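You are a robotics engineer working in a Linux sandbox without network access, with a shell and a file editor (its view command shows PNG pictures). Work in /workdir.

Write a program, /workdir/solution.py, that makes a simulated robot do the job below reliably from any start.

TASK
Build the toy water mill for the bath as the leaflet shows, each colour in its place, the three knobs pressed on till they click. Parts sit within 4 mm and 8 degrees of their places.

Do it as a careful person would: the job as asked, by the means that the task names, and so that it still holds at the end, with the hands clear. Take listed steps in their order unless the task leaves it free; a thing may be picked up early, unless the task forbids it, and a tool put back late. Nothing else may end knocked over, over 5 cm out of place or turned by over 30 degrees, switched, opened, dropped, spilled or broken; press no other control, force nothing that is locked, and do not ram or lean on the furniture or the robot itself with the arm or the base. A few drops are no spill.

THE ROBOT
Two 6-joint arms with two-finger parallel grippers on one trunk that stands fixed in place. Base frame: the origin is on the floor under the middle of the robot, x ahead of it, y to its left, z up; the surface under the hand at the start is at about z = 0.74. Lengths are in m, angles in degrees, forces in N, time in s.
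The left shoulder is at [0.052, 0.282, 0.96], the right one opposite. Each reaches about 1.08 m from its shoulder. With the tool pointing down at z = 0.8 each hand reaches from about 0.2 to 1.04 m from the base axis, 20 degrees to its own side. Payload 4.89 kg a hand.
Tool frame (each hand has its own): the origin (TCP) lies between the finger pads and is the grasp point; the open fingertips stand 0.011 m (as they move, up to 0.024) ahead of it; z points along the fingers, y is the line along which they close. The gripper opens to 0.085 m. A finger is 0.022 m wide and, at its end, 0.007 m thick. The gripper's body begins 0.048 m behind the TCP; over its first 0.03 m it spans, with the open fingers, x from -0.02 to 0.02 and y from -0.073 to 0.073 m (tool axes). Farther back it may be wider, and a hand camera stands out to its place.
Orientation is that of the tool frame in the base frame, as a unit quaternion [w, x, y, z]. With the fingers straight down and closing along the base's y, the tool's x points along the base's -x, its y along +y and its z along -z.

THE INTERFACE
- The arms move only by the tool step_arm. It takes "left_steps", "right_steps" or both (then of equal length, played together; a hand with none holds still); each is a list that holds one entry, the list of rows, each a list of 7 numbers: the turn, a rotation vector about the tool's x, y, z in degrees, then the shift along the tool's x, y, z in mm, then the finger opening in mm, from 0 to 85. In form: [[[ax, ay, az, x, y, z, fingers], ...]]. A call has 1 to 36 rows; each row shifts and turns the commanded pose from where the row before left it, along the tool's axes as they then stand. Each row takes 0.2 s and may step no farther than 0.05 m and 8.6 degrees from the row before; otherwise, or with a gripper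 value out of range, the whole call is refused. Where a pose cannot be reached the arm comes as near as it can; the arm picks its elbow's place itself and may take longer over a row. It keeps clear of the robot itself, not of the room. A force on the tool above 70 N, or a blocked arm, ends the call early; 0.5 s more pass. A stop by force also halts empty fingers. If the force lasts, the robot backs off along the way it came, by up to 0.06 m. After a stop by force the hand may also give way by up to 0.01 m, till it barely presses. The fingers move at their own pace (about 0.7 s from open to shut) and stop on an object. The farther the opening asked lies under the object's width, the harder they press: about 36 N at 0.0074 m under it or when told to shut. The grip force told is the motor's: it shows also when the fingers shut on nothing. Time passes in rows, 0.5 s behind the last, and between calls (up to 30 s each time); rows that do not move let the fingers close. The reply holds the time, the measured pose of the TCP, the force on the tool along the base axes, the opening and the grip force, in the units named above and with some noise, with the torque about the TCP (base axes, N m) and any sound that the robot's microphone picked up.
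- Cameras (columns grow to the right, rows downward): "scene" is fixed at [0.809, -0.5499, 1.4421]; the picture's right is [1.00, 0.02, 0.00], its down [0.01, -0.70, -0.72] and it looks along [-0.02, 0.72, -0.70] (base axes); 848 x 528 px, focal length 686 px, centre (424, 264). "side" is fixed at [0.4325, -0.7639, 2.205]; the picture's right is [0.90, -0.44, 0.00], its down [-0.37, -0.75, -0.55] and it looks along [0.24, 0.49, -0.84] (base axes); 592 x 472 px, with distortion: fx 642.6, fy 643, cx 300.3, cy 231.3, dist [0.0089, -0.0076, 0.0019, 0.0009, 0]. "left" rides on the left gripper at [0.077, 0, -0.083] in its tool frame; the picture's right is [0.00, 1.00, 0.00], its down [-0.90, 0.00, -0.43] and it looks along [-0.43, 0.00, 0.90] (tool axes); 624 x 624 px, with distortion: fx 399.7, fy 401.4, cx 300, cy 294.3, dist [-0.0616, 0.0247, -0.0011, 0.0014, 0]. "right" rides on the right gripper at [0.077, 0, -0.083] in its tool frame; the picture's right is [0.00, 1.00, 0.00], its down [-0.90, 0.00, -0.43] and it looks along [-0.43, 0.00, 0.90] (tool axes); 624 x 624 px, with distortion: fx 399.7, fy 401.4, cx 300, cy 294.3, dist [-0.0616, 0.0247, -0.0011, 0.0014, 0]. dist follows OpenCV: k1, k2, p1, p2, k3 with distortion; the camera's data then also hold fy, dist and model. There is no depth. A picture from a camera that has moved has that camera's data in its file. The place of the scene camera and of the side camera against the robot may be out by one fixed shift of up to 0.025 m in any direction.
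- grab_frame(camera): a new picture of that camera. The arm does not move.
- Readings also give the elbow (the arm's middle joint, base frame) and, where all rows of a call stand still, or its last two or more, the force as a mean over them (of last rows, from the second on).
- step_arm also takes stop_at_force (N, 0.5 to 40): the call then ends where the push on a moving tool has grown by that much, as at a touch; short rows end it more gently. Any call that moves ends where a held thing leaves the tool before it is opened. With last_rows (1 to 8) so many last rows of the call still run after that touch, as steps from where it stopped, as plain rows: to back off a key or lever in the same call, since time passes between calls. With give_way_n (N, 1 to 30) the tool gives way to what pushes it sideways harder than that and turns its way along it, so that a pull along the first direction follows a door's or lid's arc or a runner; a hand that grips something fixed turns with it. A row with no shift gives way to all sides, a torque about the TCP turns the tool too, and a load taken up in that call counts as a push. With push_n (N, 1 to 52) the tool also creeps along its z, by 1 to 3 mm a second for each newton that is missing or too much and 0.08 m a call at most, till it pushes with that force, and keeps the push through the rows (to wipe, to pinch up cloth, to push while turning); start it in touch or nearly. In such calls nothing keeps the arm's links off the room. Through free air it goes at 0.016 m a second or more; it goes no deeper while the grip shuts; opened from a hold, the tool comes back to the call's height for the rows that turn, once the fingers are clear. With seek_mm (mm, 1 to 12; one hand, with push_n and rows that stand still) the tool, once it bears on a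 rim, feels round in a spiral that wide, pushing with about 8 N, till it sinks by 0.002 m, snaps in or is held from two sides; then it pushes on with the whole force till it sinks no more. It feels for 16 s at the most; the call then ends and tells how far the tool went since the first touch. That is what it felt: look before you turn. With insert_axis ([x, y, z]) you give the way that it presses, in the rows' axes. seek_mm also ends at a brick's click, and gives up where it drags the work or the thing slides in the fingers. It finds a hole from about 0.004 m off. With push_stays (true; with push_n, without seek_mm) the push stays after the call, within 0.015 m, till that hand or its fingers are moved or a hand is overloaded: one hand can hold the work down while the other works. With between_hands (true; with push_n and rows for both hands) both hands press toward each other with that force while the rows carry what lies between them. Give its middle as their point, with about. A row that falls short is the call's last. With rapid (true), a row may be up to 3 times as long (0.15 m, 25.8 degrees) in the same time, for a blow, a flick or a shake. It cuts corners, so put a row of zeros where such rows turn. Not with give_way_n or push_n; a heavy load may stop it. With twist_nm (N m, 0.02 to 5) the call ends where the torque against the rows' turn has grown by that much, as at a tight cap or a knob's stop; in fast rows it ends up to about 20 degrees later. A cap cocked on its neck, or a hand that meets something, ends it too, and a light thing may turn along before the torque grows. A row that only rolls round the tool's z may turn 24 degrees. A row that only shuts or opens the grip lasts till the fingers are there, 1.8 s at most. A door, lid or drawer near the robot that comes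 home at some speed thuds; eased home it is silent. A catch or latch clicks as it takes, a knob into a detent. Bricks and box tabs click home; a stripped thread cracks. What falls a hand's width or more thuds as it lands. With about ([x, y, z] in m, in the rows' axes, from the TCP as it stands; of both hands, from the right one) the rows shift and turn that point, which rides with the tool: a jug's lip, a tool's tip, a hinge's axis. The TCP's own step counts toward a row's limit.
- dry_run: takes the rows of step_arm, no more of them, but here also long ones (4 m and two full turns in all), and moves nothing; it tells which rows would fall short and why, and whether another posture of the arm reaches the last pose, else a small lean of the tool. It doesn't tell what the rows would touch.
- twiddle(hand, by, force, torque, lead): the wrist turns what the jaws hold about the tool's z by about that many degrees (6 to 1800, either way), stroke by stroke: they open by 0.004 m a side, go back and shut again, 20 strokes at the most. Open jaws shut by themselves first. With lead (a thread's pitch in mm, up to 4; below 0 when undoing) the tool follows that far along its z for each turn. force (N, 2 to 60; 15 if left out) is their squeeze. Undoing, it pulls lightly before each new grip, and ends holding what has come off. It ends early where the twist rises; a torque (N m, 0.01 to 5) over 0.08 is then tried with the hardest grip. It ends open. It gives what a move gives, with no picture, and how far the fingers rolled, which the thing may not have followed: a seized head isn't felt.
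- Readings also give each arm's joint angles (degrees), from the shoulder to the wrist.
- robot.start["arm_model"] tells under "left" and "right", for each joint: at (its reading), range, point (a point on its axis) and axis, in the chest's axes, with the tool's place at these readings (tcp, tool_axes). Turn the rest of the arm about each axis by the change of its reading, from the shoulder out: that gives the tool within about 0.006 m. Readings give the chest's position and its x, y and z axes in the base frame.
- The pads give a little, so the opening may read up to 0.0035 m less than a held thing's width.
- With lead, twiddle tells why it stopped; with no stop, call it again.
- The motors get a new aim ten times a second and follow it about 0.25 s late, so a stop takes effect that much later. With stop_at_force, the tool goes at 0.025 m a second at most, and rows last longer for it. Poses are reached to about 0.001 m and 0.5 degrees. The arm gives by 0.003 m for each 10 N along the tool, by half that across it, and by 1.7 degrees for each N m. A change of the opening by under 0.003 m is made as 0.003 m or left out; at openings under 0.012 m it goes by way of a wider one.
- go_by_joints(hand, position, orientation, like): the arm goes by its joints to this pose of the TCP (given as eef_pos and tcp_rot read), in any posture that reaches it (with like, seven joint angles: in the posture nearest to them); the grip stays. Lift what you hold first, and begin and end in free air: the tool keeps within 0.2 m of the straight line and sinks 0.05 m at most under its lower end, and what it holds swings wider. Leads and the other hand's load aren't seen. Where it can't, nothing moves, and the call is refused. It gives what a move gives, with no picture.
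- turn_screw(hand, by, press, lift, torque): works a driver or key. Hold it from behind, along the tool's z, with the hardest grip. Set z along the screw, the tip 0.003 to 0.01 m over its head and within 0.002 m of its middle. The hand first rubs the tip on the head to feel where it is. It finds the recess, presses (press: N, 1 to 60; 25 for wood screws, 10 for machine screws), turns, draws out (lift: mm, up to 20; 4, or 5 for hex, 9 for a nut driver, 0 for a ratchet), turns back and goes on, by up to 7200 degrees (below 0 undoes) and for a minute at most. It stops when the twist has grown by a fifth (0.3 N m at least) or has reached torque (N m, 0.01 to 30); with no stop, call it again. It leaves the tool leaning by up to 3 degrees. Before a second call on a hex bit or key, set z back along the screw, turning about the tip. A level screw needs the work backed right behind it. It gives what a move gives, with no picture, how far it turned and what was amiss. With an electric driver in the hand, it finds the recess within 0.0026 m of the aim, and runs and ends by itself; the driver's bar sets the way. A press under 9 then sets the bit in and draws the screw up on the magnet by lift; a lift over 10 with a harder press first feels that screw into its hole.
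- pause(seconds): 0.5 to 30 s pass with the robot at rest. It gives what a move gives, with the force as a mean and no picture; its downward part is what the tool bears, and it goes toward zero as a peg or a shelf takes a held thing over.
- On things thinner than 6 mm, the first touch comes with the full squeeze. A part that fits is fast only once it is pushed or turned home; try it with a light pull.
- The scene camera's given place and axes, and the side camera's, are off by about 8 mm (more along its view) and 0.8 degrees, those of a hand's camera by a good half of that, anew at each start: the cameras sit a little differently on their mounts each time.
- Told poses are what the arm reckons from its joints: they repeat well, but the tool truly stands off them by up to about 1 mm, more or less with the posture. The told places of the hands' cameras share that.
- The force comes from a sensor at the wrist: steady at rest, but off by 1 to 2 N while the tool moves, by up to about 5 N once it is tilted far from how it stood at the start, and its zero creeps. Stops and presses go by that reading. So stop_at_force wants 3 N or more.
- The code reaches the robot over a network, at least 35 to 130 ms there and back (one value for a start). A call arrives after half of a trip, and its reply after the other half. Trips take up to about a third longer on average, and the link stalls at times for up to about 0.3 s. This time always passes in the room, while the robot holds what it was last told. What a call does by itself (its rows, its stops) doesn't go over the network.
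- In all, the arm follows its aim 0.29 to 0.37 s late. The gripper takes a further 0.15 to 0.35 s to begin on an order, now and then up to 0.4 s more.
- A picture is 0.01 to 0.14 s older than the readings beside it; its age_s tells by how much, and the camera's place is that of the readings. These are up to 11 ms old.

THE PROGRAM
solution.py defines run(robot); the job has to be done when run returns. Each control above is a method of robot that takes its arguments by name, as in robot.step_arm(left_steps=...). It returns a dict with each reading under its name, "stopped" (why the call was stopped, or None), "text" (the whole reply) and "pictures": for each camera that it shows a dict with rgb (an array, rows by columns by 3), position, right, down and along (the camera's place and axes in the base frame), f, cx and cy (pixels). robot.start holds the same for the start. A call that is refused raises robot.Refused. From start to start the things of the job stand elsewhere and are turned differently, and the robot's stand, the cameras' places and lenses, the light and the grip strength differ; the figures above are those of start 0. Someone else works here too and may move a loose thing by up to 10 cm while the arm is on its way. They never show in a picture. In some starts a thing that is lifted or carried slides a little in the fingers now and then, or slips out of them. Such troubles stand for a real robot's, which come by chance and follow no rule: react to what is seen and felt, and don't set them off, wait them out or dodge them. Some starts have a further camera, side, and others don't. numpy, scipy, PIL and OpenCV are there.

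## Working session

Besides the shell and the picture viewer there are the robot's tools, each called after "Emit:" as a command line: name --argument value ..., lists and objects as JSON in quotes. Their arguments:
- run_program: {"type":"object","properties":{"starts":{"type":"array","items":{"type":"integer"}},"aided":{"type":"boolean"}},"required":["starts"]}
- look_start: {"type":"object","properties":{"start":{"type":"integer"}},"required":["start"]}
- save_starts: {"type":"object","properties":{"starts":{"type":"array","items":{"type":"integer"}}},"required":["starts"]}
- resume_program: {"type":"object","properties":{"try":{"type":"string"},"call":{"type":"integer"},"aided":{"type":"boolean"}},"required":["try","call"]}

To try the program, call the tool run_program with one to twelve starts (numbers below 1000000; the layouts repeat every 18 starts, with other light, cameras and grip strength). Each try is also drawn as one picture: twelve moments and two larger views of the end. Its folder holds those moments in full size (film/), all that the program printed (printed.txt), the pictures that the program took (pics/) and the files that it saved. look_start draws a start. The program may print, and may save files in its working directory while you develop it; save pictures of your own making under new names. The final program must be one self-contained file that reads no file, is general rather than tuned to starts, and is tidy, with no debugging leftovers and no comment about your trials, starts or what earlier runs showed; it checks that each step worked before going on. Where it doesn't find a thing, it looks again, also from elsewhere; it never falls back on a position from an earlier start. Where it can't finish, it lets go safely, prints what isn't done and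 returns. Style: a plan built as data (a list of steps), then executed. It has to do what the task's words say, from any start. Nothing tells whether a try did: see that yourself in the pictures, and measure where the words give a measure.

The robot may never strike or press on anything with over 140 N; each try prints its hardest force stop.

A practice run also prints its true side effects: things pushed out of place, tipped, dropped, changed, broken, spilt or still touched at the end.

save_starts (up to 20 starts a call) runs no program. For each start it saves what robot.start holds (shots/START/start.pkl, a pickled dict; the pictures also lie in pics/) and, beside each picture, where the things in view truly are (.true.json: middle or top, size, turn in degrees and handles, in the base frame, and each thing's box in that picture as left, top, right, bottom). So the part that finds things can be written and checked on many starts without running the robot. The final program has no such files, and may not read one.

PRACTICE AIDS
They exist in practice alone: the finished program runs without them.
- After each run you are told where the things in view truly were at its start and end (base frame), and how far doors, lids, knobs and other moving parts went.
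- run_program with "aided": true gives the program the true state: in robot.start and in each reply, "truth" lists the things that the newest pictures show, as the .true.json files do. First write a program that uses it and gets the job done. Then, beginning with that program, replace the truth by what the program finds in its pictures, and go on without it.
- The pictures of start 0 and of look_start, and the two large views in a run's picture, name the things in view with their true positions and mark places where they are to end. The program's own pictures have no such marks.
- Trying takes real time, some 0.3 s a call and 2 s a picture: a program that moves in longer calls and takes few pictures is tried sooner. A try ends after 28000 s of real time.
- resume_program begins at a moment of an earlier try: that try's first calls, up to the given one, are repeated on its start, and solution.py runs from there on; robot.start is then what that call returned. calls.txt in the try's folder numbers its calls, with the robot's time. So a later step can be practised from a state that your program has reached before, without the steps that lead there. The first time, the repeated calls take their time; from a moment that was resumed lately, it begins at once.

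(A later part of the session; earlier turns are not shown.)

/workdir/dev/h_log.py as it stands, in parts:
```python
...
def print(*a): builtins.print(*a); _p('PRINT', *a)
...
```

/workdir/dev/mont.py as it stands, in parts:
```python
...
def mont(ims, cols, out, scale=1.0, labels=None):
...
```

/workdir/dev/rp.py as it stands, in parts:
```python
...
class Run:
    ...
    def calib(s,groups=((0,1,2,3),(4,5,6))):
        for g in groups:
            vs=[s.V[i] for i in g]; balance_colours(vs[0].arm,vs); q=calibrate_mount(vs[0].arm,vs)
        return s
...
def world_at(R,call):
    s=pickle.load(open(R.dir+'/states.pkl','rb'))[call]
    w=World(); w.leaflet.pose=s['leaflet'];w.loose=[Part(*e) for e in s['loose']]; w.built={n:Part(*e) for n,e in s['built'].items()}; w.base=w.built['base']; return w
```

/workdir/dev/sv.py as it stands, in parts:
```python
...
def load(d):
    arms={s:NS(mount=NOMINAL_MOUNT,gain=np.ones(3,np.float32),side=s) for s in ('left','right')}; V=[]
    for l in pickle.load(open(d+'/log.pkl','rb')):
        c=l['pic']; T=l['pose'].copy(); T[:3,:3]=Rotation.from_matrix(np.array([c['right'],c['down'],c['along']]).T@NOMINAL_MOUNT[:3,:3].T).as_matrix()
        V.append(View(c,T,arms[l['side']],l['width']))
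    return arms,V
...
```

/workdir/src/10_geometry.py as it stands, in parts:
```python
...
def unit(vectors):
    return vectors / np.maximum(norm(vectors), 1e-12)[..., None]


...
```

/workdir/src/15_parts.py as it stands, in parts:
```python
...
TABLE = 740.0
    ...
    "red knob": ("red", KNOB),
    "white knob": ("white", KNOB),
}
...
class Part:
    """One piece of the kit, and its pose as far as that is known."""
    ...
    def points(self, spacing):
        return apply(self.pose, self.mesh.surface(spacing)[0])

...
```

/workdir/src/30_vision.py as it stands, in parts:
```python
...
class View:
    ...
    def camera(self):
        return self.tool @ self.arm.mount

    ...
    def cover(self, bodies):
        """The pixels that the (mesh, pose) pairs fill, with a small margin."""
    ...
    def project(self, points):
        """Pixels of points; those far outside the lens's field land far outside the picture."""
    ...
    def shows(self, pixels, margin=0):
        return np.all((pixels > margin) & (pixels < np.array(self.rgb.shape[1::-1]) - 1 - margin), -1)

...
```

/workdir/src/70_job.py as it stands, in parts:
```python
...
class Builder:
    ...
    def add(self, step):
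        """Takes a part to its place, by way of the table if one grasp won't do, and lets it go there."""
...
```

View /workdir/view/a.png

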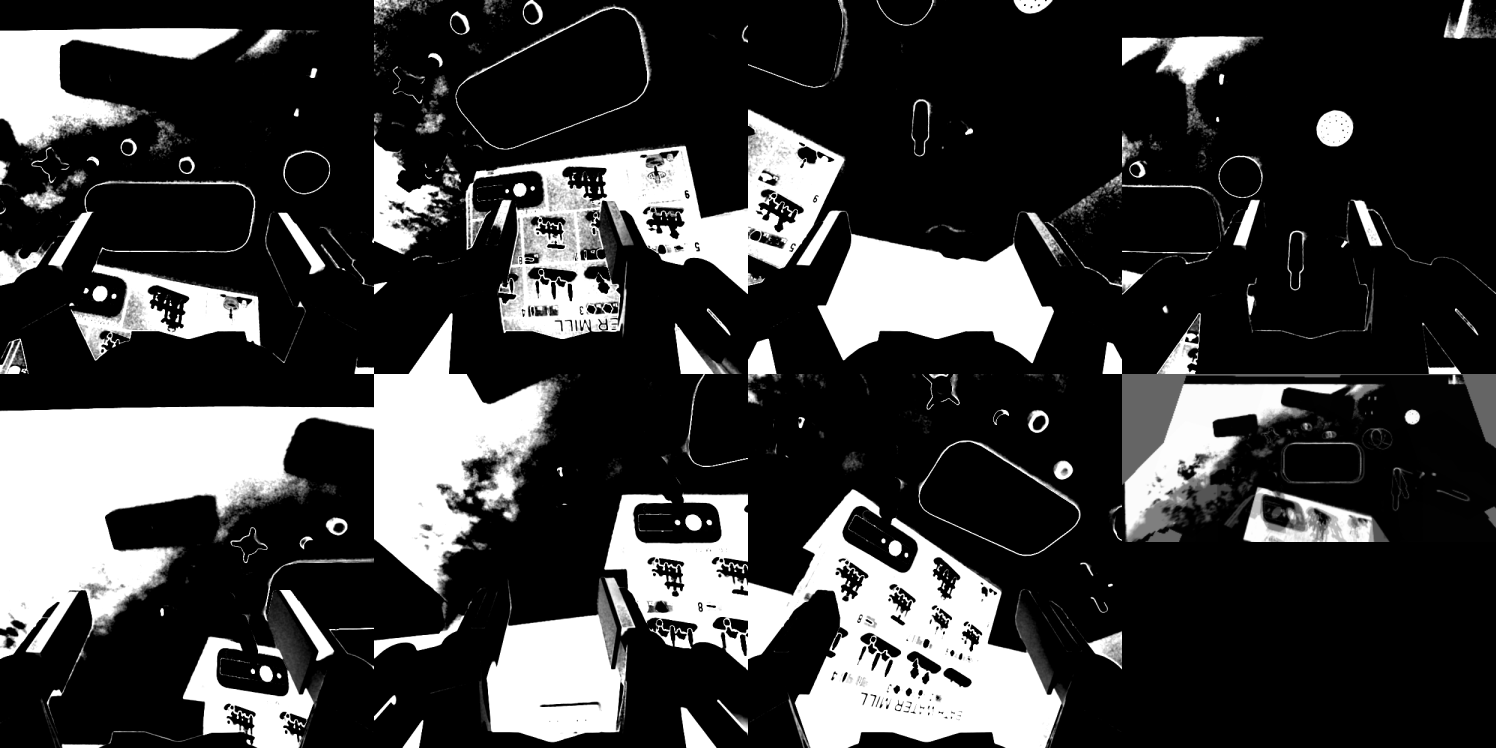

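```bash
cd /workdir/dev; cat > w0.py <<'E'
from rp import *
import glob
# dataset of survey views with the world as found, one per start
seen=set(); out=[]
for d in sorted(glob.glob('../runs/01[0-6]*/states.pkl'),reverse=True):
    nm=d.split('/')[2]; n=int(nm.split('start')[1])
    if n in seen: continue
    seen.add(n); R=Run(nm).calib(); st=pickle.load(open(d,'rb')); w=world_at(R,min(st))
    V=R.V[:7]
    arms={k:NS(mount=a.mount,gain=a.gain,side=k) for k,a in R.arms.items()}
    for v in V: v.arm=arms[v.arm.side]; v.maps={}; [v.__dict__.pop(k,None) for k in ('image','hsv','tint')]
    out.append(dict(n=n,views=V,parts=[(p.kind,p.pose) for p in w.known]))
out.sort(key=lambda e:e['n'])
pickle.dump(out,open('/tmp/surveys.pkl','wb')); print([e['n'] for e in out])
E
python3 w0.py; cat > w1.py <<'E'
from rp import *
S=pickle.load(open('/tmp/surveys.pkl','rb')); ims=[]
spots=np.mgrid[620:980:5,-400:600:5,TABLE:TABLE+1].reshape(3,-1).T
for e in S:
    parts=[Part(*p) for p in e['parts'] if p[0]!='leaflet']
    for side in ('left','right'):
        im=np.full((200,200,3),255,np.uint8)
        for v in e['views']:
            if v.arm.side!=side: continue
            cov=v.cover(v.hand+[(p.mesh,p.pose) for p in parts]); px=v.project(spots); c,r=np.int32(px[v.shows(px,2)]).T; m=~cov[r,c]
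            b=cv2.GaussianBlur(v.rgb,(0,0),1); q=np.float32(b[r[m],c[m]])/255
            def plot(q,col): im[np.clip(np.int32(170-300*(q[:,0]-q[:,2])/(q[:,0]+.01)),0,199),np.int32(q[:,0]*199)]=col
            plot(q,(0,150,200))
            for p in parts:
                if p.kind=='white knob':
                    pts=p.points(2); pts=pts[np.sum(unit(pts-p.middle)*unit(v.camera[:3,3]-pts),1)>0.6]; px=v.project(pts); c,r=np.int32(px[v.shows(px,2)]).T; m=~v.cover(v.hand)[r,c]
                    plot(np.float32(b[r[m],c[m]])/255,(255,0,0))
        cv2.line(im,(0,170),(199,170),(0,0,0)); cv2.putText(im,'%d%s'%(e['n'],side[0]),(2,195),0,.5,(0,0,0)); im[:,0]=0; ims.append(im)
mont(ims,10,'/workdir/view/a.png',0.9)
E
python3 w1.py
```

```text
[0, 1, 2, 3, 4, 5, 6, 7, 8, 9, 10, 11, 12, 13, 14, 15, 16, 17, 18, 19, 20, 21, 22, 24, 25, 28, 29, 31, 33, 34]
```

View /workdir/view/a.png

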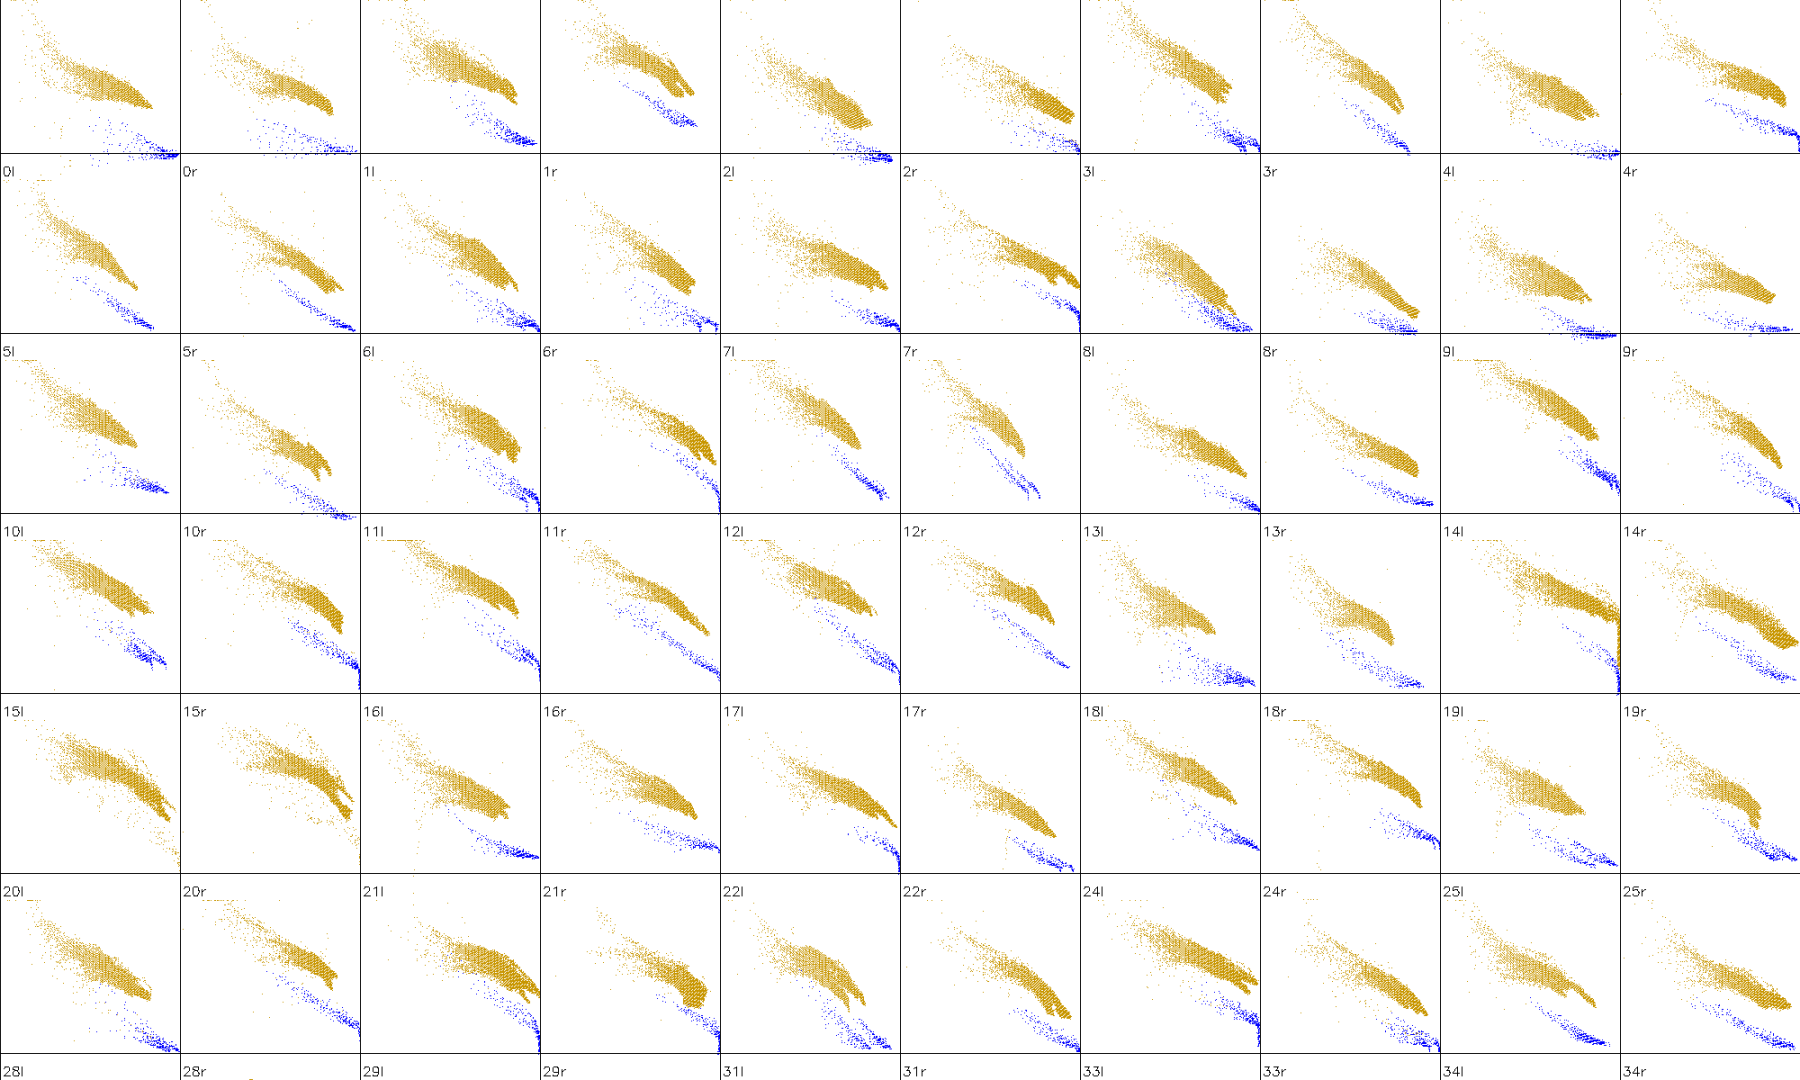

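```bash
cd /workdir && wc -l src/*.py && cat src/30_vision.py
```

```text
   192 src/10_geometry.py
   247 src/15_parts.py
    72 src/20_hand.py
   248 src/30_vision.py
   227 src/40_search.py
   140 src/50_arm.py
   329 src/60_planning.py
   638 src/70_job.py
  2093 total


# ---------------------------------------------------------------------------------------------
# Pictures: colours, outlines and the fit of a pose to them.
# ---------------------------------------------------------------------------------------------

TABLE_TINT = np.array([0.75, 0.70, 0.61], np.float32)
# Per colour: its hue and the saturation at which it begins to count, in light and in deep shade; its hues' range.
HUES = {"red": ((4, 0.36), (-2, 0.86), 11), "orange": ((27, 0.55), (3, 0.9), 9), "yellow": ((52, 0.4), (20, 0.95), 10),
        "green": ((108, 0.26), (118, 0.4), 36), "teal": ((181, 0.26), (156, 0.4), 18),
        "blue": ((214, 0.26), (230, 0.4), 20), "purple": ((268, 0.22), (294, 0.22), 28),
        "pink": ((330, 0.15), (372, 0.45), 25)}
# Pink differs from red by being paler: the saturation at which it ends, in light and in deep shade.
PINK_LIMIT = 0.55, 1.15


def ramp(values, low, high):
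    return np.clip((values - low) / (high - low), 0, 1)


def sample(image, pixels):
    pixels = np.float32(pixels)
    return cv2.remap(image, pixels[..., 0], pixels[..., 1], cv2.INTER_LINEAR, borderMode=cv2.BORDER_REPLICATE)


class View:
    """A hand camera's picture, with the tool's pose and the finger opening at that time."""

    def __init__(self, picture, tool, arm, opening):
        self.rgb, self.tool, self.arm, self.opening = picture["rgb"], tool, arm, opening
        self.focus = np.array([picture["f"], picture.get("fy", picture["f"])])
        self.centre = np.array([picture["cx"], picture["cy"]])
        self.distortion = np.array(picture.get("dist", np.zeros(5)))
        self.lens = np.array([[self.focus[0], 0, self.centre[0]], [0, self.focus[1], self.centre[1]], [0, 0, 1]])
        self.carried, self.maps = None, {}

    @property
    def camera(self):
        return self.tool @ self.arm.mount

    def rays(self):
        """The directions of a coarse grid of pixels, row by row."""
        rows, columns = np.mgrid[1.5:self.rgb.shape[0]:4, 1.5:self.rgb.shape[1]:4]
        flat = cv2.undistortPoints(np.c_[columns.ravel(), rows.ravel()][:, None], self.lens, self.distortion)
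        return unit(np.c_[flat[:, 0], np.ones(len(flat))]) @ self.camera[:3, :3].T

    def cover(self, bodies):
        """The pixels that the (mesh, pose) pairs fill, with a small margin."""
        rays, (height, width) = self.rays(), self.rgb.shape[:2]
        met = np.zeros(len(rays), np.uint8)
        for mesh, pose in bodies:
            met |= np.isfinite(mesh.cast(pose, self.camera[:3, 3], rays)[0])
        coarse = met.reshape(-1, (width + 2) // 4)
        return cv2.dilate(cv2.resize(coarse, (width, height), interpolation=cv2.INTER_NEAREST), np.ones((7, 7))) > 0

    @property
    def hand(self):
        return [(mesh, self.tool) for mesh in hand_meshes(round(self.opening))]

    def around(self, part, parts):
        """The other parts in this picture, with the one that the hand carried."""
        return [other for other in [*parts, self.carried] if other not in (part, None)]

    def project(self, points):
        """Pixels of points; those far outside the lens's field land far outside the picture."""
        local = apply(inverse(self.camera), points)
        flat = local[..., :2] / np.maximum(local[..., 2:], 1e-3)
        flat = np.clip(flat, -1.5, 1.5)
        x, y = flat[..., 0], flat[..., 1]
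        k1, k2, p1, p2, k3 = self.distortion
        r2 = x * x + y * y
        scale = 1 + r2 * (k1 + r2 * (k2 + r2 * k3))
        bent = np.stack([x * scale + 2 * p1 * x * y + p2 * (r2 + 2 * x * x),
                         y * scale + 2 * p2 * x * y + p1 * (r2 + 2 * y * y)], -1)
        return bent * self.focus + self.centre

    def shows(self, pixels, margin=0):
        return np.all((pixels > margin) & (pixels < np.array(self.rgb.shape[1::-1]) - 1 - margin), -1)

    @cached_property
    def image(self):
        return cv2.GaussianBlur(np.float32(self.rgb) * self.arm.gain / 255, (0, 0), 0.6)

    @cached_property
    def hsv(self):
        return cv2.split(cv2.cvtColor(cv2.GaussianBlur(self.image, (0, 0), 0.6), cv2.COLOR_RGB2HSV))

    @cached_property
    def tint(self):
        """Each pixel's saturation against that of the table around it, which shade raises and glare lowers."""
        hue, saturation, value = self.hsv
        tint = saturation / (0.138 + np.exp(-4 * value))
        coarse, usual = tint[::4, ::4], 0.7
        beige = (np.abs(hue[::4, ::4] - 42) < 22) & (coarse < 1.5) & (value[::4, ::4] > 0.25)
        for _ in range(2):
            table = np.float32(beige & (coarse > 0.65 * usual))
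            total, weight = (cv2.GaussianBlur(layer, (0, 0), 10) for layer in (coarse * table, table))
            usual = (total + 0.02) / (weight + 0.02)
        return tint / cv2.resize(usual, tint.shape[::-1])

    def colour(self, name):
        """How surely each pixel has the colour, from 0 to 1."""
        if name not in self.maps:
            hue, saturation, value = self.hsv
            if name == "white":
                share = ramp(self.tint, 0.8, 0.55) * ramp(value, 0.2, 0.35)
            elif name == "dark":
                share = ramp(value, 0.52, 0.42)
            else:
                (light, shade, width), dimness = HUES[name], np.exp(-4 * value)
                middle, least = (a + (b - a) * dimness for a, b in zip(light, shade))
                share = ramp(np.abs(wrapped(hue - middle)), width + 3, width - 3)
                share = share * ramp(saturation, least - 0.06, least + 0.06) * ramp(saturation * value, 0.03, 0.07)
                if name == "pink":
                    share = share * ramp(saturation - np.interp(dimness, (0, 1), PINK_LIMIT), 0.05, -0.05)
            self.maps[name] = np.float32(share)
        return self.maps[name]

    def find_edges(self, pixels, normals, colour, backdrops, reach):
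        """How far along each outward normal the colour ends or its backdrop's begins, in pixels, and how clearly."""
        steps = np.arange(-reach - 4.5, reach + 4.6, 0.5)
        lines = pixels[:, None] + steps[:, None] * normals[:, None]
        sideways = normals[:, None, ::-1] * [1, -1]
        shades = sum(sample(self.image, lines + k * sideways) for k in (-1, 0, 1)) / 3
        too_dark = 0.7 * ramp(shades.max(-1), 0.2, 0.12)
        shares = np.array([np.maximum(sample(self.colour(colour), lines), too_dark), np.ones_like(too_dark)])
        for backdrop in set(backdrops) - {None}:
            shares[1, backdrops == backdrop] -= sample(self.colour(backdrop), lines[backdrops == backdrop])
        shares = ndimage.uniform_filter1d(shares, 5, axis=2)
        leaving = (np.roll(shares, 6, 2) - np.roll(shares, -6, 2)).max(0)
        change = np.roll(shades, -1, 1) - np.roll(shades, 1, 1)
        slope = norm(change - 0.4 * change.mean(-1, keepdims=True))
        peak = (slope >= np.roll(slope, 1, 1)) & (slope > np.roll(slope, -1, 1)) & (np.abs(steps) <= reach)
        clearness = peak * ramp(slope, 0.004, 0.05) * ramp(leaving, 0.15, 0.7)
        rank = clearness * slope ** 0.5 * (1 - 0.5 * (steps / reach) ** 2)
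        rows, best = np.arange(len(pixels)), np.clip(rank.argmax(1), 1, len(steps) - 2)
        before, here, after = (slope[rows, best + k] for k in (-1, 0, 1))
        fine = (after - before) / np.maximum(2 * (2 * here - before - after), 1e-9)
        return steps[best] + 0.5 * np.clip(fine, -1, 1), clearness[rows, best]


def outline(part, pose, view, others):
    """Points of the part's visible outline, the directions that lead out of it, and the colours behind them."""
    mesh, eye = part.mesh, view.camera[:3, 3]
    points, along, first, second = mesh.edges
    to_eye = apply(inverse(pose), eye) - points
    facing_first, facing_second = (np.sum(normal * to_eye, 1) > 0 for normal in (first, second))
    keep = np.flatnonzero((facing_first != facing_second) & (norm(np.cross(along, unit(to_eye))) > 0.3))
    pixels = view.project(apply(pose, points[keep]))
    keep = keep[view.shows(pixels, 8)]
    out = unit(np.cross(along[keep], to_eye[keep]))
    out *= np.sign(np.sum(out * (first[keep] + second[keep]), 1))[:, None]
    out *= norm(to_eye[keep])[:, None] / view.focus[0]
    probes = apply(pose, points[keep] + np.multiply.outer([-2.2, 0.4, 3.0], out))
    rays, depth = unit(probes - eye).reshape(-1, 3), norm(to_eye[keep])
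    own, face = (result.reshape(3, -1) for result in mesh.cast(pose, eye, rays))
    front = np.where(facing_first[keep, None], first[keep], second[keep])
    clean = np.isfinite(own[0]) & np.isinf(own[1:]).all(0) & mesh.coloured[face[0]]
    clean &= np.sum(mesh.normals[face[0]] * front, 1) > 0.35
    others, rays = view.around(part, others), rays[np.tile(clean, 3)]
    bodies = view.hand + [(other.mesh, other.pose) for other in others]
    met = np.array([body.cast(place, eye, rays)[0] for body, place in bodies]).reshape(len(bodies), 3, -1)
    behind = np.array([None] * len(view.hand) + [other.colour for other in others])[met.argmin(0)]
    free = (met.min((0, 1)) > depth[clean]) & (behind != part.colour).all(0)
    points, out = apply(pose, points[keep[clean][free]]), out[clean][free] @ pose[:3, :3].T
    _, spread = np.unique(np.round(view.project(points) / 3), axis=0, return_index=True)
    return points[spread], out[spread], behind[-1, free][spread]


def measure_edges(view, colour, reach, points, out, backdrops=()):
    """For points on edges: pixels moved outward per mm of shift, the gap to the picture's edge, its clearness."""
    if not len(points):
        return np.zeros((0, 3)), np.zeros(0), np.zeros(0)
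    pixels = view.project(points)
    rate = np.stack([view.project(points + 0.05 * axis) - pixels for axis in (X, Y, Z)], -1) / 0.05
    normals = unit(np.einsum("nij,nj->ni", rate, out))
    return np.einsum("ni,nij->nj", normals, rate), *view.find_edges(pixels, normals, colour, backdrops, reach)


def robust_step(rows, so_far, freedom, reach):
    """Solves rows of (six slopes, gap, weight), discounting strays and allowing for blur that swells outlines.

    Gives the step, the gaps that are left, and the step's uncertainty.
    """
    slopes, gaps, trust = np.c_[rows[:, :6], np.ones(len(rows))], rows[:, 6], rows[:, 7]
    trust = trust / max(2, trust.sum() / 30)
    prior, change = np.diag(np.r_[freedom, 0.5] ** -2.0), np.zeros(7)
    for scale in np.geomspace(reach, max(0.6, reach / 6), 8):
        weights = 4 * trust / (1 + ((gaps - slopes @ change) / scale) ** 2) ** 2
        information = slopes.T * weights @ slopes + prior
        change = np.linalg.solve(information, slopes.T * weights @ gaps - prior @ np.r_[so_far, 0])
    return change[:6], gaps - slopes @ change, np.sqrt(np.diag(np.linalg.inv(information)))[:6]


@dataclass
class Fit:
    """A fitted pose, how many outline points should show, how many do, and the pose's uncertainty."""
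    pose: np.ndarray
    expected: int
    count: int
    spread: np.ndarray

    @property
    def support(self):
        return self.count / max(self.expected, 1)


def fit_part(part, pose, views, others, freedom, reaches=(10, 5, 2.5), axes=np.eye(3)):
    """Moves a pose till the part's outline lies on the pictures' edges.

    freedom holds the expected errors of the given pose: three shifts and three turns about the part's middle.
    """
    start, pivot, step = pose, apply(pose, part.mesh.middle), np.zeros(6)
    for reach in reaches:
        rows = []
        for view in views:
            points, out, backdrops = outline(part, pose, view, others)
            pull, gaps, clearness = measure_edges(view, part.colour, reach, points, out, backdrops)
            twist = np.radians(np.cross(points - apply(pose, part.mesh.middle), pull))
            rows.append(np.c_[pull @ axes, twist @ axes, gaps, clearness])
        rows = np.vstack(rows)
        change, residues, spread = robust_step(rows, step, freedom, reach)
        step = step + change
        pose = moved(start, np.r_[axes @ step[:3], axes @ step[3:]], pivot)
    count = int(np.sum((rows[:, 7] > 0.2) & (np.abs(residues) < 1.5)))
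    return Fit(pose, len(rows), count, spread)


def coverage(part, pose, views, others):
    """The share of the part's unhidden surface that has its colour; 0 if no picture shows more than a sliver."""
    points, coloured = part.mesh.surface(max(3, round(part.mesh.radius / 9)))
    points, shares = apply(pose, points[coloured]), []
    for view in views:
        eye, pixels = view.camera[:3, 3], view.project(points)
        inside = view.shows(pixels, 2)
        rays, depth = unit(points[inside] - eye), norm(points[inside] - eye)
        bodies = view.hand + [(other.mesh, other.pose) for other in view.around(part, others)]
        free = part.mesh.cast(pose, eye, rays)[0] > depth - 0.5
        for mesh, place in bodies:
            free[free] = mesh.cast(place, eye, rays[free])[0] > depth[free] + 0.5
        if free.sum() > 0.06 * len(points):
            shares.append(sample(view.colour(part.colour), pixels[inside][free][None])[0])
    return np.concatenate(shares).mean() if shares else 0.0


def confirmed(part, fit, views, others):
    """Whether the pictures bear a fit out, by its outline and by its colour."""
    return fit.support > 0.4 and fit.count >= 15 and fit.support * coverage(part, fit.pose, views, others) > 0.3
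```

```bash
cd /workdir && cat src/40_search.py
```

```text
# ---------------------------------------------------------------------------------------------
# Calibrating a hand's camera, and finding the parts.
# ---------------------------------------------------------------------------------------------

AREA_CORNER, AREA_CELLS, CELL = np.array([560.0, -560.0]), (200, 445), 3.0
# How far off a first guess at a pose may be: three shifts and three turns.
ON_TABLE, ANYHOW = (8, 8, 0.4, 0.1, 0.1, 8), (6, 6, 6, 10, 10, 10)


def balance_colours(arm, views):
    """Sets the camera's gains so that the table has its usual tint."""
    spots = np.mgrid[640:960:4, -250:550:4, TABLE:TABLE + 1].reshape(3, -1).T
    shades = []
    for view in views:
        pixels = view.project(spots)
        columns, rows = np.int32(pixels[view.shows(pixels)]).T
        shades.append(view.rgb[rows, columns][~view.cover(view.hand)[rows, columns]] / 255)
    shades = np.vstack(shades)
    usual = np.median(shades, 0)
    alike = norm(unit(shades) - unit(usual)) < 0.06
    arm.gain = np.float32(TABLE_TINT / np.median(shades[alike], 0))


def fit_mount(arm, views, guess):
    """Moves the camera's mount from a guess till the hand's own edges fit; gives the share of them that do."""
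    arm.mount = guess
    for reach in (45, 30, 16, 8, 4, 2.5):
        rows = []
        for view in views:
            points, out = hand_edges(view.opening)
            axes = view.tool[:3, :3]
            points = apply(view.tool, points)
            pull, gaps, clearness = measure_edges(view, "dark", reach, points, out @ axes.T)
            twist = np.radians(np.cross(points - view.camera[:3, 3], pull)) @ axes
            rows.append(np.c_[-pull @ axes, -twist, gaps, clearness][view.shows(view.project(points), 4)])
        rows, so_far = np.vstack(rows), step_between(NOMINAL_MOUNT, arm.mount)
        change, residues, _ = robust_step(rows, so_far, (5, 5, 8, 1, 1, 1), reach)
        arm.mount = moved(arm.mount, change)
    return np.mean((rows[:, 7] > 0.2) & (np.abs(residues) < 1))


def calibrate_mount(arm, views):
    """Finds how the camera sits on the hand; gives the share of the hand's edges that bear it out."""
    fits = [(fit_mount(arm, views, NOMINAL_MOUNT @ shift(z=ahead)), arm.mount) for ahead in (0, -8, 8, -16, 16)]
    return fit_mount(arm, views, max(fits, key=lambda fit: fit[0])[1])


def occupancy(part, views, others, heights):
    """For each height above each cell of the table, how surely the pictures show the part's colour there."""
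    total = np.zeros((len(heights), *AREA_CELLS, 2), np.float32)
    for view in views:
        same = [(other.mesh, other.pose) for other in view.around(part, others) if other.colour == part.colour]
        rest = [(other.mesh, other.pose) for other in view.around(part, others) if other.colour != part.colour]
        share = np.where(view.cover(same), 0.5, np.maximum(view.colour(part.colour), 0.45 * view.cover(rest)))
        seen = ~view.cover(view.hand)
        image = cv2.undistort(np.float32(np.dstack([share * seen, seen])), view.lens, view.distortion)
        lens = view.lens @ inverse(view.camera)[:3]
        for layer, z in zip(total, heights):
            grid = lens @ [[0, CELL, AREA_CORNER[0]], [CELL, 0, AREA_CORNER[1]], [0, 0, TABLE + z], [0, 0, 1]]
            layer += cv2.warpPerspective(image, grid, AREA_CELLS[::-1], flags=cv2.INTER_LINEAR | cv2.WARP_INVERSE_MAP)
    return (total[..., 0] + 0.01) / (total[..., 1] + 0.025)


@lru_cache(maxsize=None)
def probes(mesh):
    """Points on a body's coloured surface, and points of a shell around it."""
    points, coloured = mesh.surface(max(3, round(mesh.radius / 9)))
    random = np.random.default_rng(0)
    cloud = random.uniform(mesh.low - 8, mesh.high + 8, (6000, 3))
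    outside = (cloud @ mesh.hull.equations[:, :3].T + mesh.hull.equations[:, 3]).max(1)
    return random.permutation(points[coloured])[:220], cloud[(outside > 3.5) & (outside < 7)][:220]


def table_guesses(volume, inside, shell, poses):
    """Slides each pose over the table to where its inside points are occupied and its shell isn't."""
    margin = int(np.abs(apply_each(poses, shell)).max() / CELL) + 3
    cells = np.argwhere(cv2.dilate(volume.max(0), np.ones((7, 7))) > 0.7)
    volume = np.pad(volume, [(0, 0), (margin, margin), (margin, margin)], constant_values=0.3)
    strides = np.array(volume.strides) // volume.itemsize

    def mean(at, points):
        offsets = np.int64(np.round(points[points[:, 2] > -1][:, [2, 0, 1]] / CELL)) @ strides
        return volume.ravel()[((at + margin) @ strides[1:])[:, None] + offsets].mean(1)

    found = []
    for pose in poses:
        likely = cells[mean(cells, apply(pose, inside[:10])) > 0.55]
        scores = mean(likely, apply(pose, inside)) - mean(likely, apply(pose, shell))
        for k in np.argsort(-scores)[:max(12, 150 // len(poses))]:
            found.append((scores[k], shift(*(AREA_CORNER + CELL * likely[k]), TABLE) @ pose))
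    return [pose for score, pose in sorted(found, key=lambda entry: -entry[0]) if score > 0.12]


def lying_guesses(part, views, others, rest):
    """The poses, lying in this way, at which the part best explains the pictures' colours."""
    inside, shell = probes(part.mesh)
    volume = occupancy(part, views, others, np.arange(0, apply(rest, shell)[:, 2].max() + CELL, CELL))
    still = part.shape.turned and abs(rest[2, 2]) > 0.99
    spins = turns(Z, 1 if still else int(np.clip(1.3 * part.mesh.radius, 24, 120)))
    best = []
    for pose in table_guesses(volume, inside, shell, spins @ rest):
        if all(mismatch(part.shape, pose, other) > 4 + 0.2 * part.mesh.radius for other in best):
            best.append(pose)
        if len(best) == 4:
            break
    return best


def free_guesses(part, views, others):
    """Poses on or against other parts that explain the pictures' colours, bred from random ones."""
    mesh, random = part.mesh, np.random.default_rng(0)
    volume = occupancy(part, views, others, np.arange(0, 240, CELL)).transpose(1, 2, 0)
    corner, (inside, shell) = np.r_[AREA_CORNER, TABLE], probes(mesh)

    def mean(middles, spins, points):
        places = (middles[:, None] + (points - mesh.middle) @ spins.transpose(0, 2, 1) - corner) / CELL
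        return ndimage.map_coordinates(volume, np.moveaxis(places, -1, 0), order=0, cval=0.3).mean(1)

    dense = ndimage.uniform_filter(volume, 3) + ndimage.uniform_filter(volume, int(min(mesh.radius, 35) / 2))
    peaks = np.argwhere((dense == ndimage.maximum_filter(dense, 11)) & (dense > 1.1))
    peaks, found = corner + CELL * peaks[np.argsort(-dense[tuple(peaks.T)])], []
    props = [(other.kind, other.points(8)) for other in others]
    props = np.vstack([points[points[:, 2] < TABLE + 15] if kind == "leaflet" else points for kind, points in props])
    for peak in peaks[KDTree(props).query(peaks)[0] < mesh.radius + 10][:6].repeat(2, axis=0):
        middles, spins = np.tile(peak, (30, 1)), Rotation.random(30, random).as_matrix()
        for spread in np.geomspace(1, 0.04, 9):
            change = Rotation.from_rotvec(random.normal(0, spread, (600, 3))).as_matrix()
            middles = middles.repeat(20, axis=0) + random.normal(0, spread * mesh.radius / 2, (600, 3))
            spins = change @ spins.repeat(20, axis=0)
            scores = mean(middles, spins, inside) - mean(middles, spins, shell)
            best = np.argsort(-scores)[:30]
            middles, spins = middles[best], spins[best]
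        pose = shift(*(middles[0] - spins[0] @ mesh.middle))
        pose[:3, :3] = spins[0]
        found.append((scores.max(), pose))
    best = [pose for score, pose in sorted(found, key=lambda entry: -entry[0])[:4] if score > 0.1]
    return best + [part.levelled(pose, [rest])[0] for pose in best[:3] for rest in part.shape.rests]


def is_possible(part, pose, others):
    """Whether the part could lie at this pose without being sunk into the table or into another part."""
    points = apply(pose, probes(part.mesh)[0])
    sunk, eyes = points[:, 2] < TABLE - 3, points.mean(0) + np.outer([-500, 500], Z)
    for other in others:
        sunk |= np.all([other.mesh.cast(other.pose, eye, unit(points - eye))[0] < norm(points - eye) - 2
                        for eye in eyes], 0)
    return sunk.mean() < 0.15


def find(part, views, others, fallen=False, hints=()):
    """Looks for the part upright on the table or, if it may have fallen, anywhere. Gives its fit, or None."""
    fits = {}

    def attempt(pose, freedom):
        if freedom is ANYHOW:
            pose = fit_part(part, pose, views, others, ANYHOW, (20,)).pose
        fit = fit_part(part, pose, views, others, freedom, (12, 6, 2.5))
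        if is_possible(part, fit.pose, others):
            merit = fit.support * np.sqrt(fit.count) * coverage(part, fit.pose, views, others)
            fits[merit * (1 if freedom is ON_TABLE else 0.9)] = fit

    def leader():
        return [fits[max(fits)].pose] if fits else []

    for rest in part.shape.rests if fallen else part.shape.rests[:1]:
        for pose in lying_guesses(part, views, others, rest):
            attempt(pose, ON_TABLE)
    for pose in leader():
        attempt(turned_round(part, pose), ON_TABLE)
    if fallen:
        for pose in [*hints, *free_guesses(part, views, others), *leader()]:
            attempt(pose, ANYHOW)
        for pose, tilt in itertools.product([*hints, *leader()], level(circle(25, 5), 0)):
            attempt(moved(pose, np.r_[0, 0, 0, tilt], apply(pose, part.mesh.middle)), ANYHOW)
    return fits[max(fits)] if fits and confirmed(part, fits[max(fits)], views, others) else None


def find_leaflet(leaflet, views):
    """The leaflet's pose, from the white edge along its foot; None if it isn't seen."""
    along = np.random.default_rng(0).uniform(-0.5, 0.5, 120) * LEAFLET_WIDTH
    inside = np.c_[along, np.full(120, 4), np.zeros(120)]
    ends = np.c_[np.sign(along) * (LEAFLET_WIDTH / 2 + 8) + along / 10, inside[:, 1:]]
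    shell = np.vstack([inside - 8 * Y, ends[:30]])
    poses = np.array([turn(Z, yaw) for yaw in range(-140, -40)])
    return next(iter(table_guesses(occupancy(leaflet, views, [], [0]), inside, shell, poses)), None)


def turned_round(part, pose):
    return moved(pose, np.r_[0, 0, 0, 180 * Z], apply(pose, part.mesh.middle))


def buoy_peg_relief(views, pose):
    """How much the pictures change across the base's buoy peg, were the base at this pose."""
    points, changes = apply(pose, Mesh([peg(*BUOY_PEG)]).surface(1.5)[0]), []
    for view in views:
        pixels = view.project(points)
        if view.shows(pixels, 3).all() and sample(view.colour("blue"), pixels[None]).mean() > 0.9:
            slopes = np.hypot(*np.gradient(np.log(view.hsv[2] + 0.05)))
            changes.append(sample(slopes, pixels[None]).mean())
    return np.median(changes) if changes else 0.0


def shows_hole(knob, pose, views):
    """Whether the pictures bear out a dark hole in the foot of a knob at this pose."""
    contrasts = []
    for view in views:
        hole, rim = (view.project(apply(pose, level(circle(radius, 12), 0)))[None] for radius in (4.3, 9.2))
        if sample(view.colour(knob.colour), rim).mean() > 0.6:
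            contrasts.append(np.median(1 - sample(view.hsv[2], hole) / (sample(view.hsv[2], rim) + 0.01)))
    return sum(contrasts) > 0.08 * len(contrasts)


def knob_pose(knob, views, others):
    """How a knob lies. Its outline is much the same upright and upside down, so there the hole decides."""
    tilts = [np.eye(4), turn(Y, 180), *turns(Z, 8) @ turn(Y, 90)]
    poses = shift(*knob.middle) @ tilts @ shift(*-knob.mesh.middle)
    upright, inverted, *lying = (fit_part(knob, pose, views, others, (2, 2, 2, 4, 4, 15), (6, 3, 2.5)) for pose in poses)
    standing = inverted if shows_hole(knob, inverted.pose, views) else upright
    return max(standing, *lying, key=lambda fit: fit.support).pose


def mismatch(shape, pose, other):
    """How far two poses of a shape lie apart, at its worst corner and but for its symmetry."""
    corners = shape.mesh.corners
    return norm(apply_each(pose @ shape.twins, corners) - apply(other, corners)).max(1).min()
```

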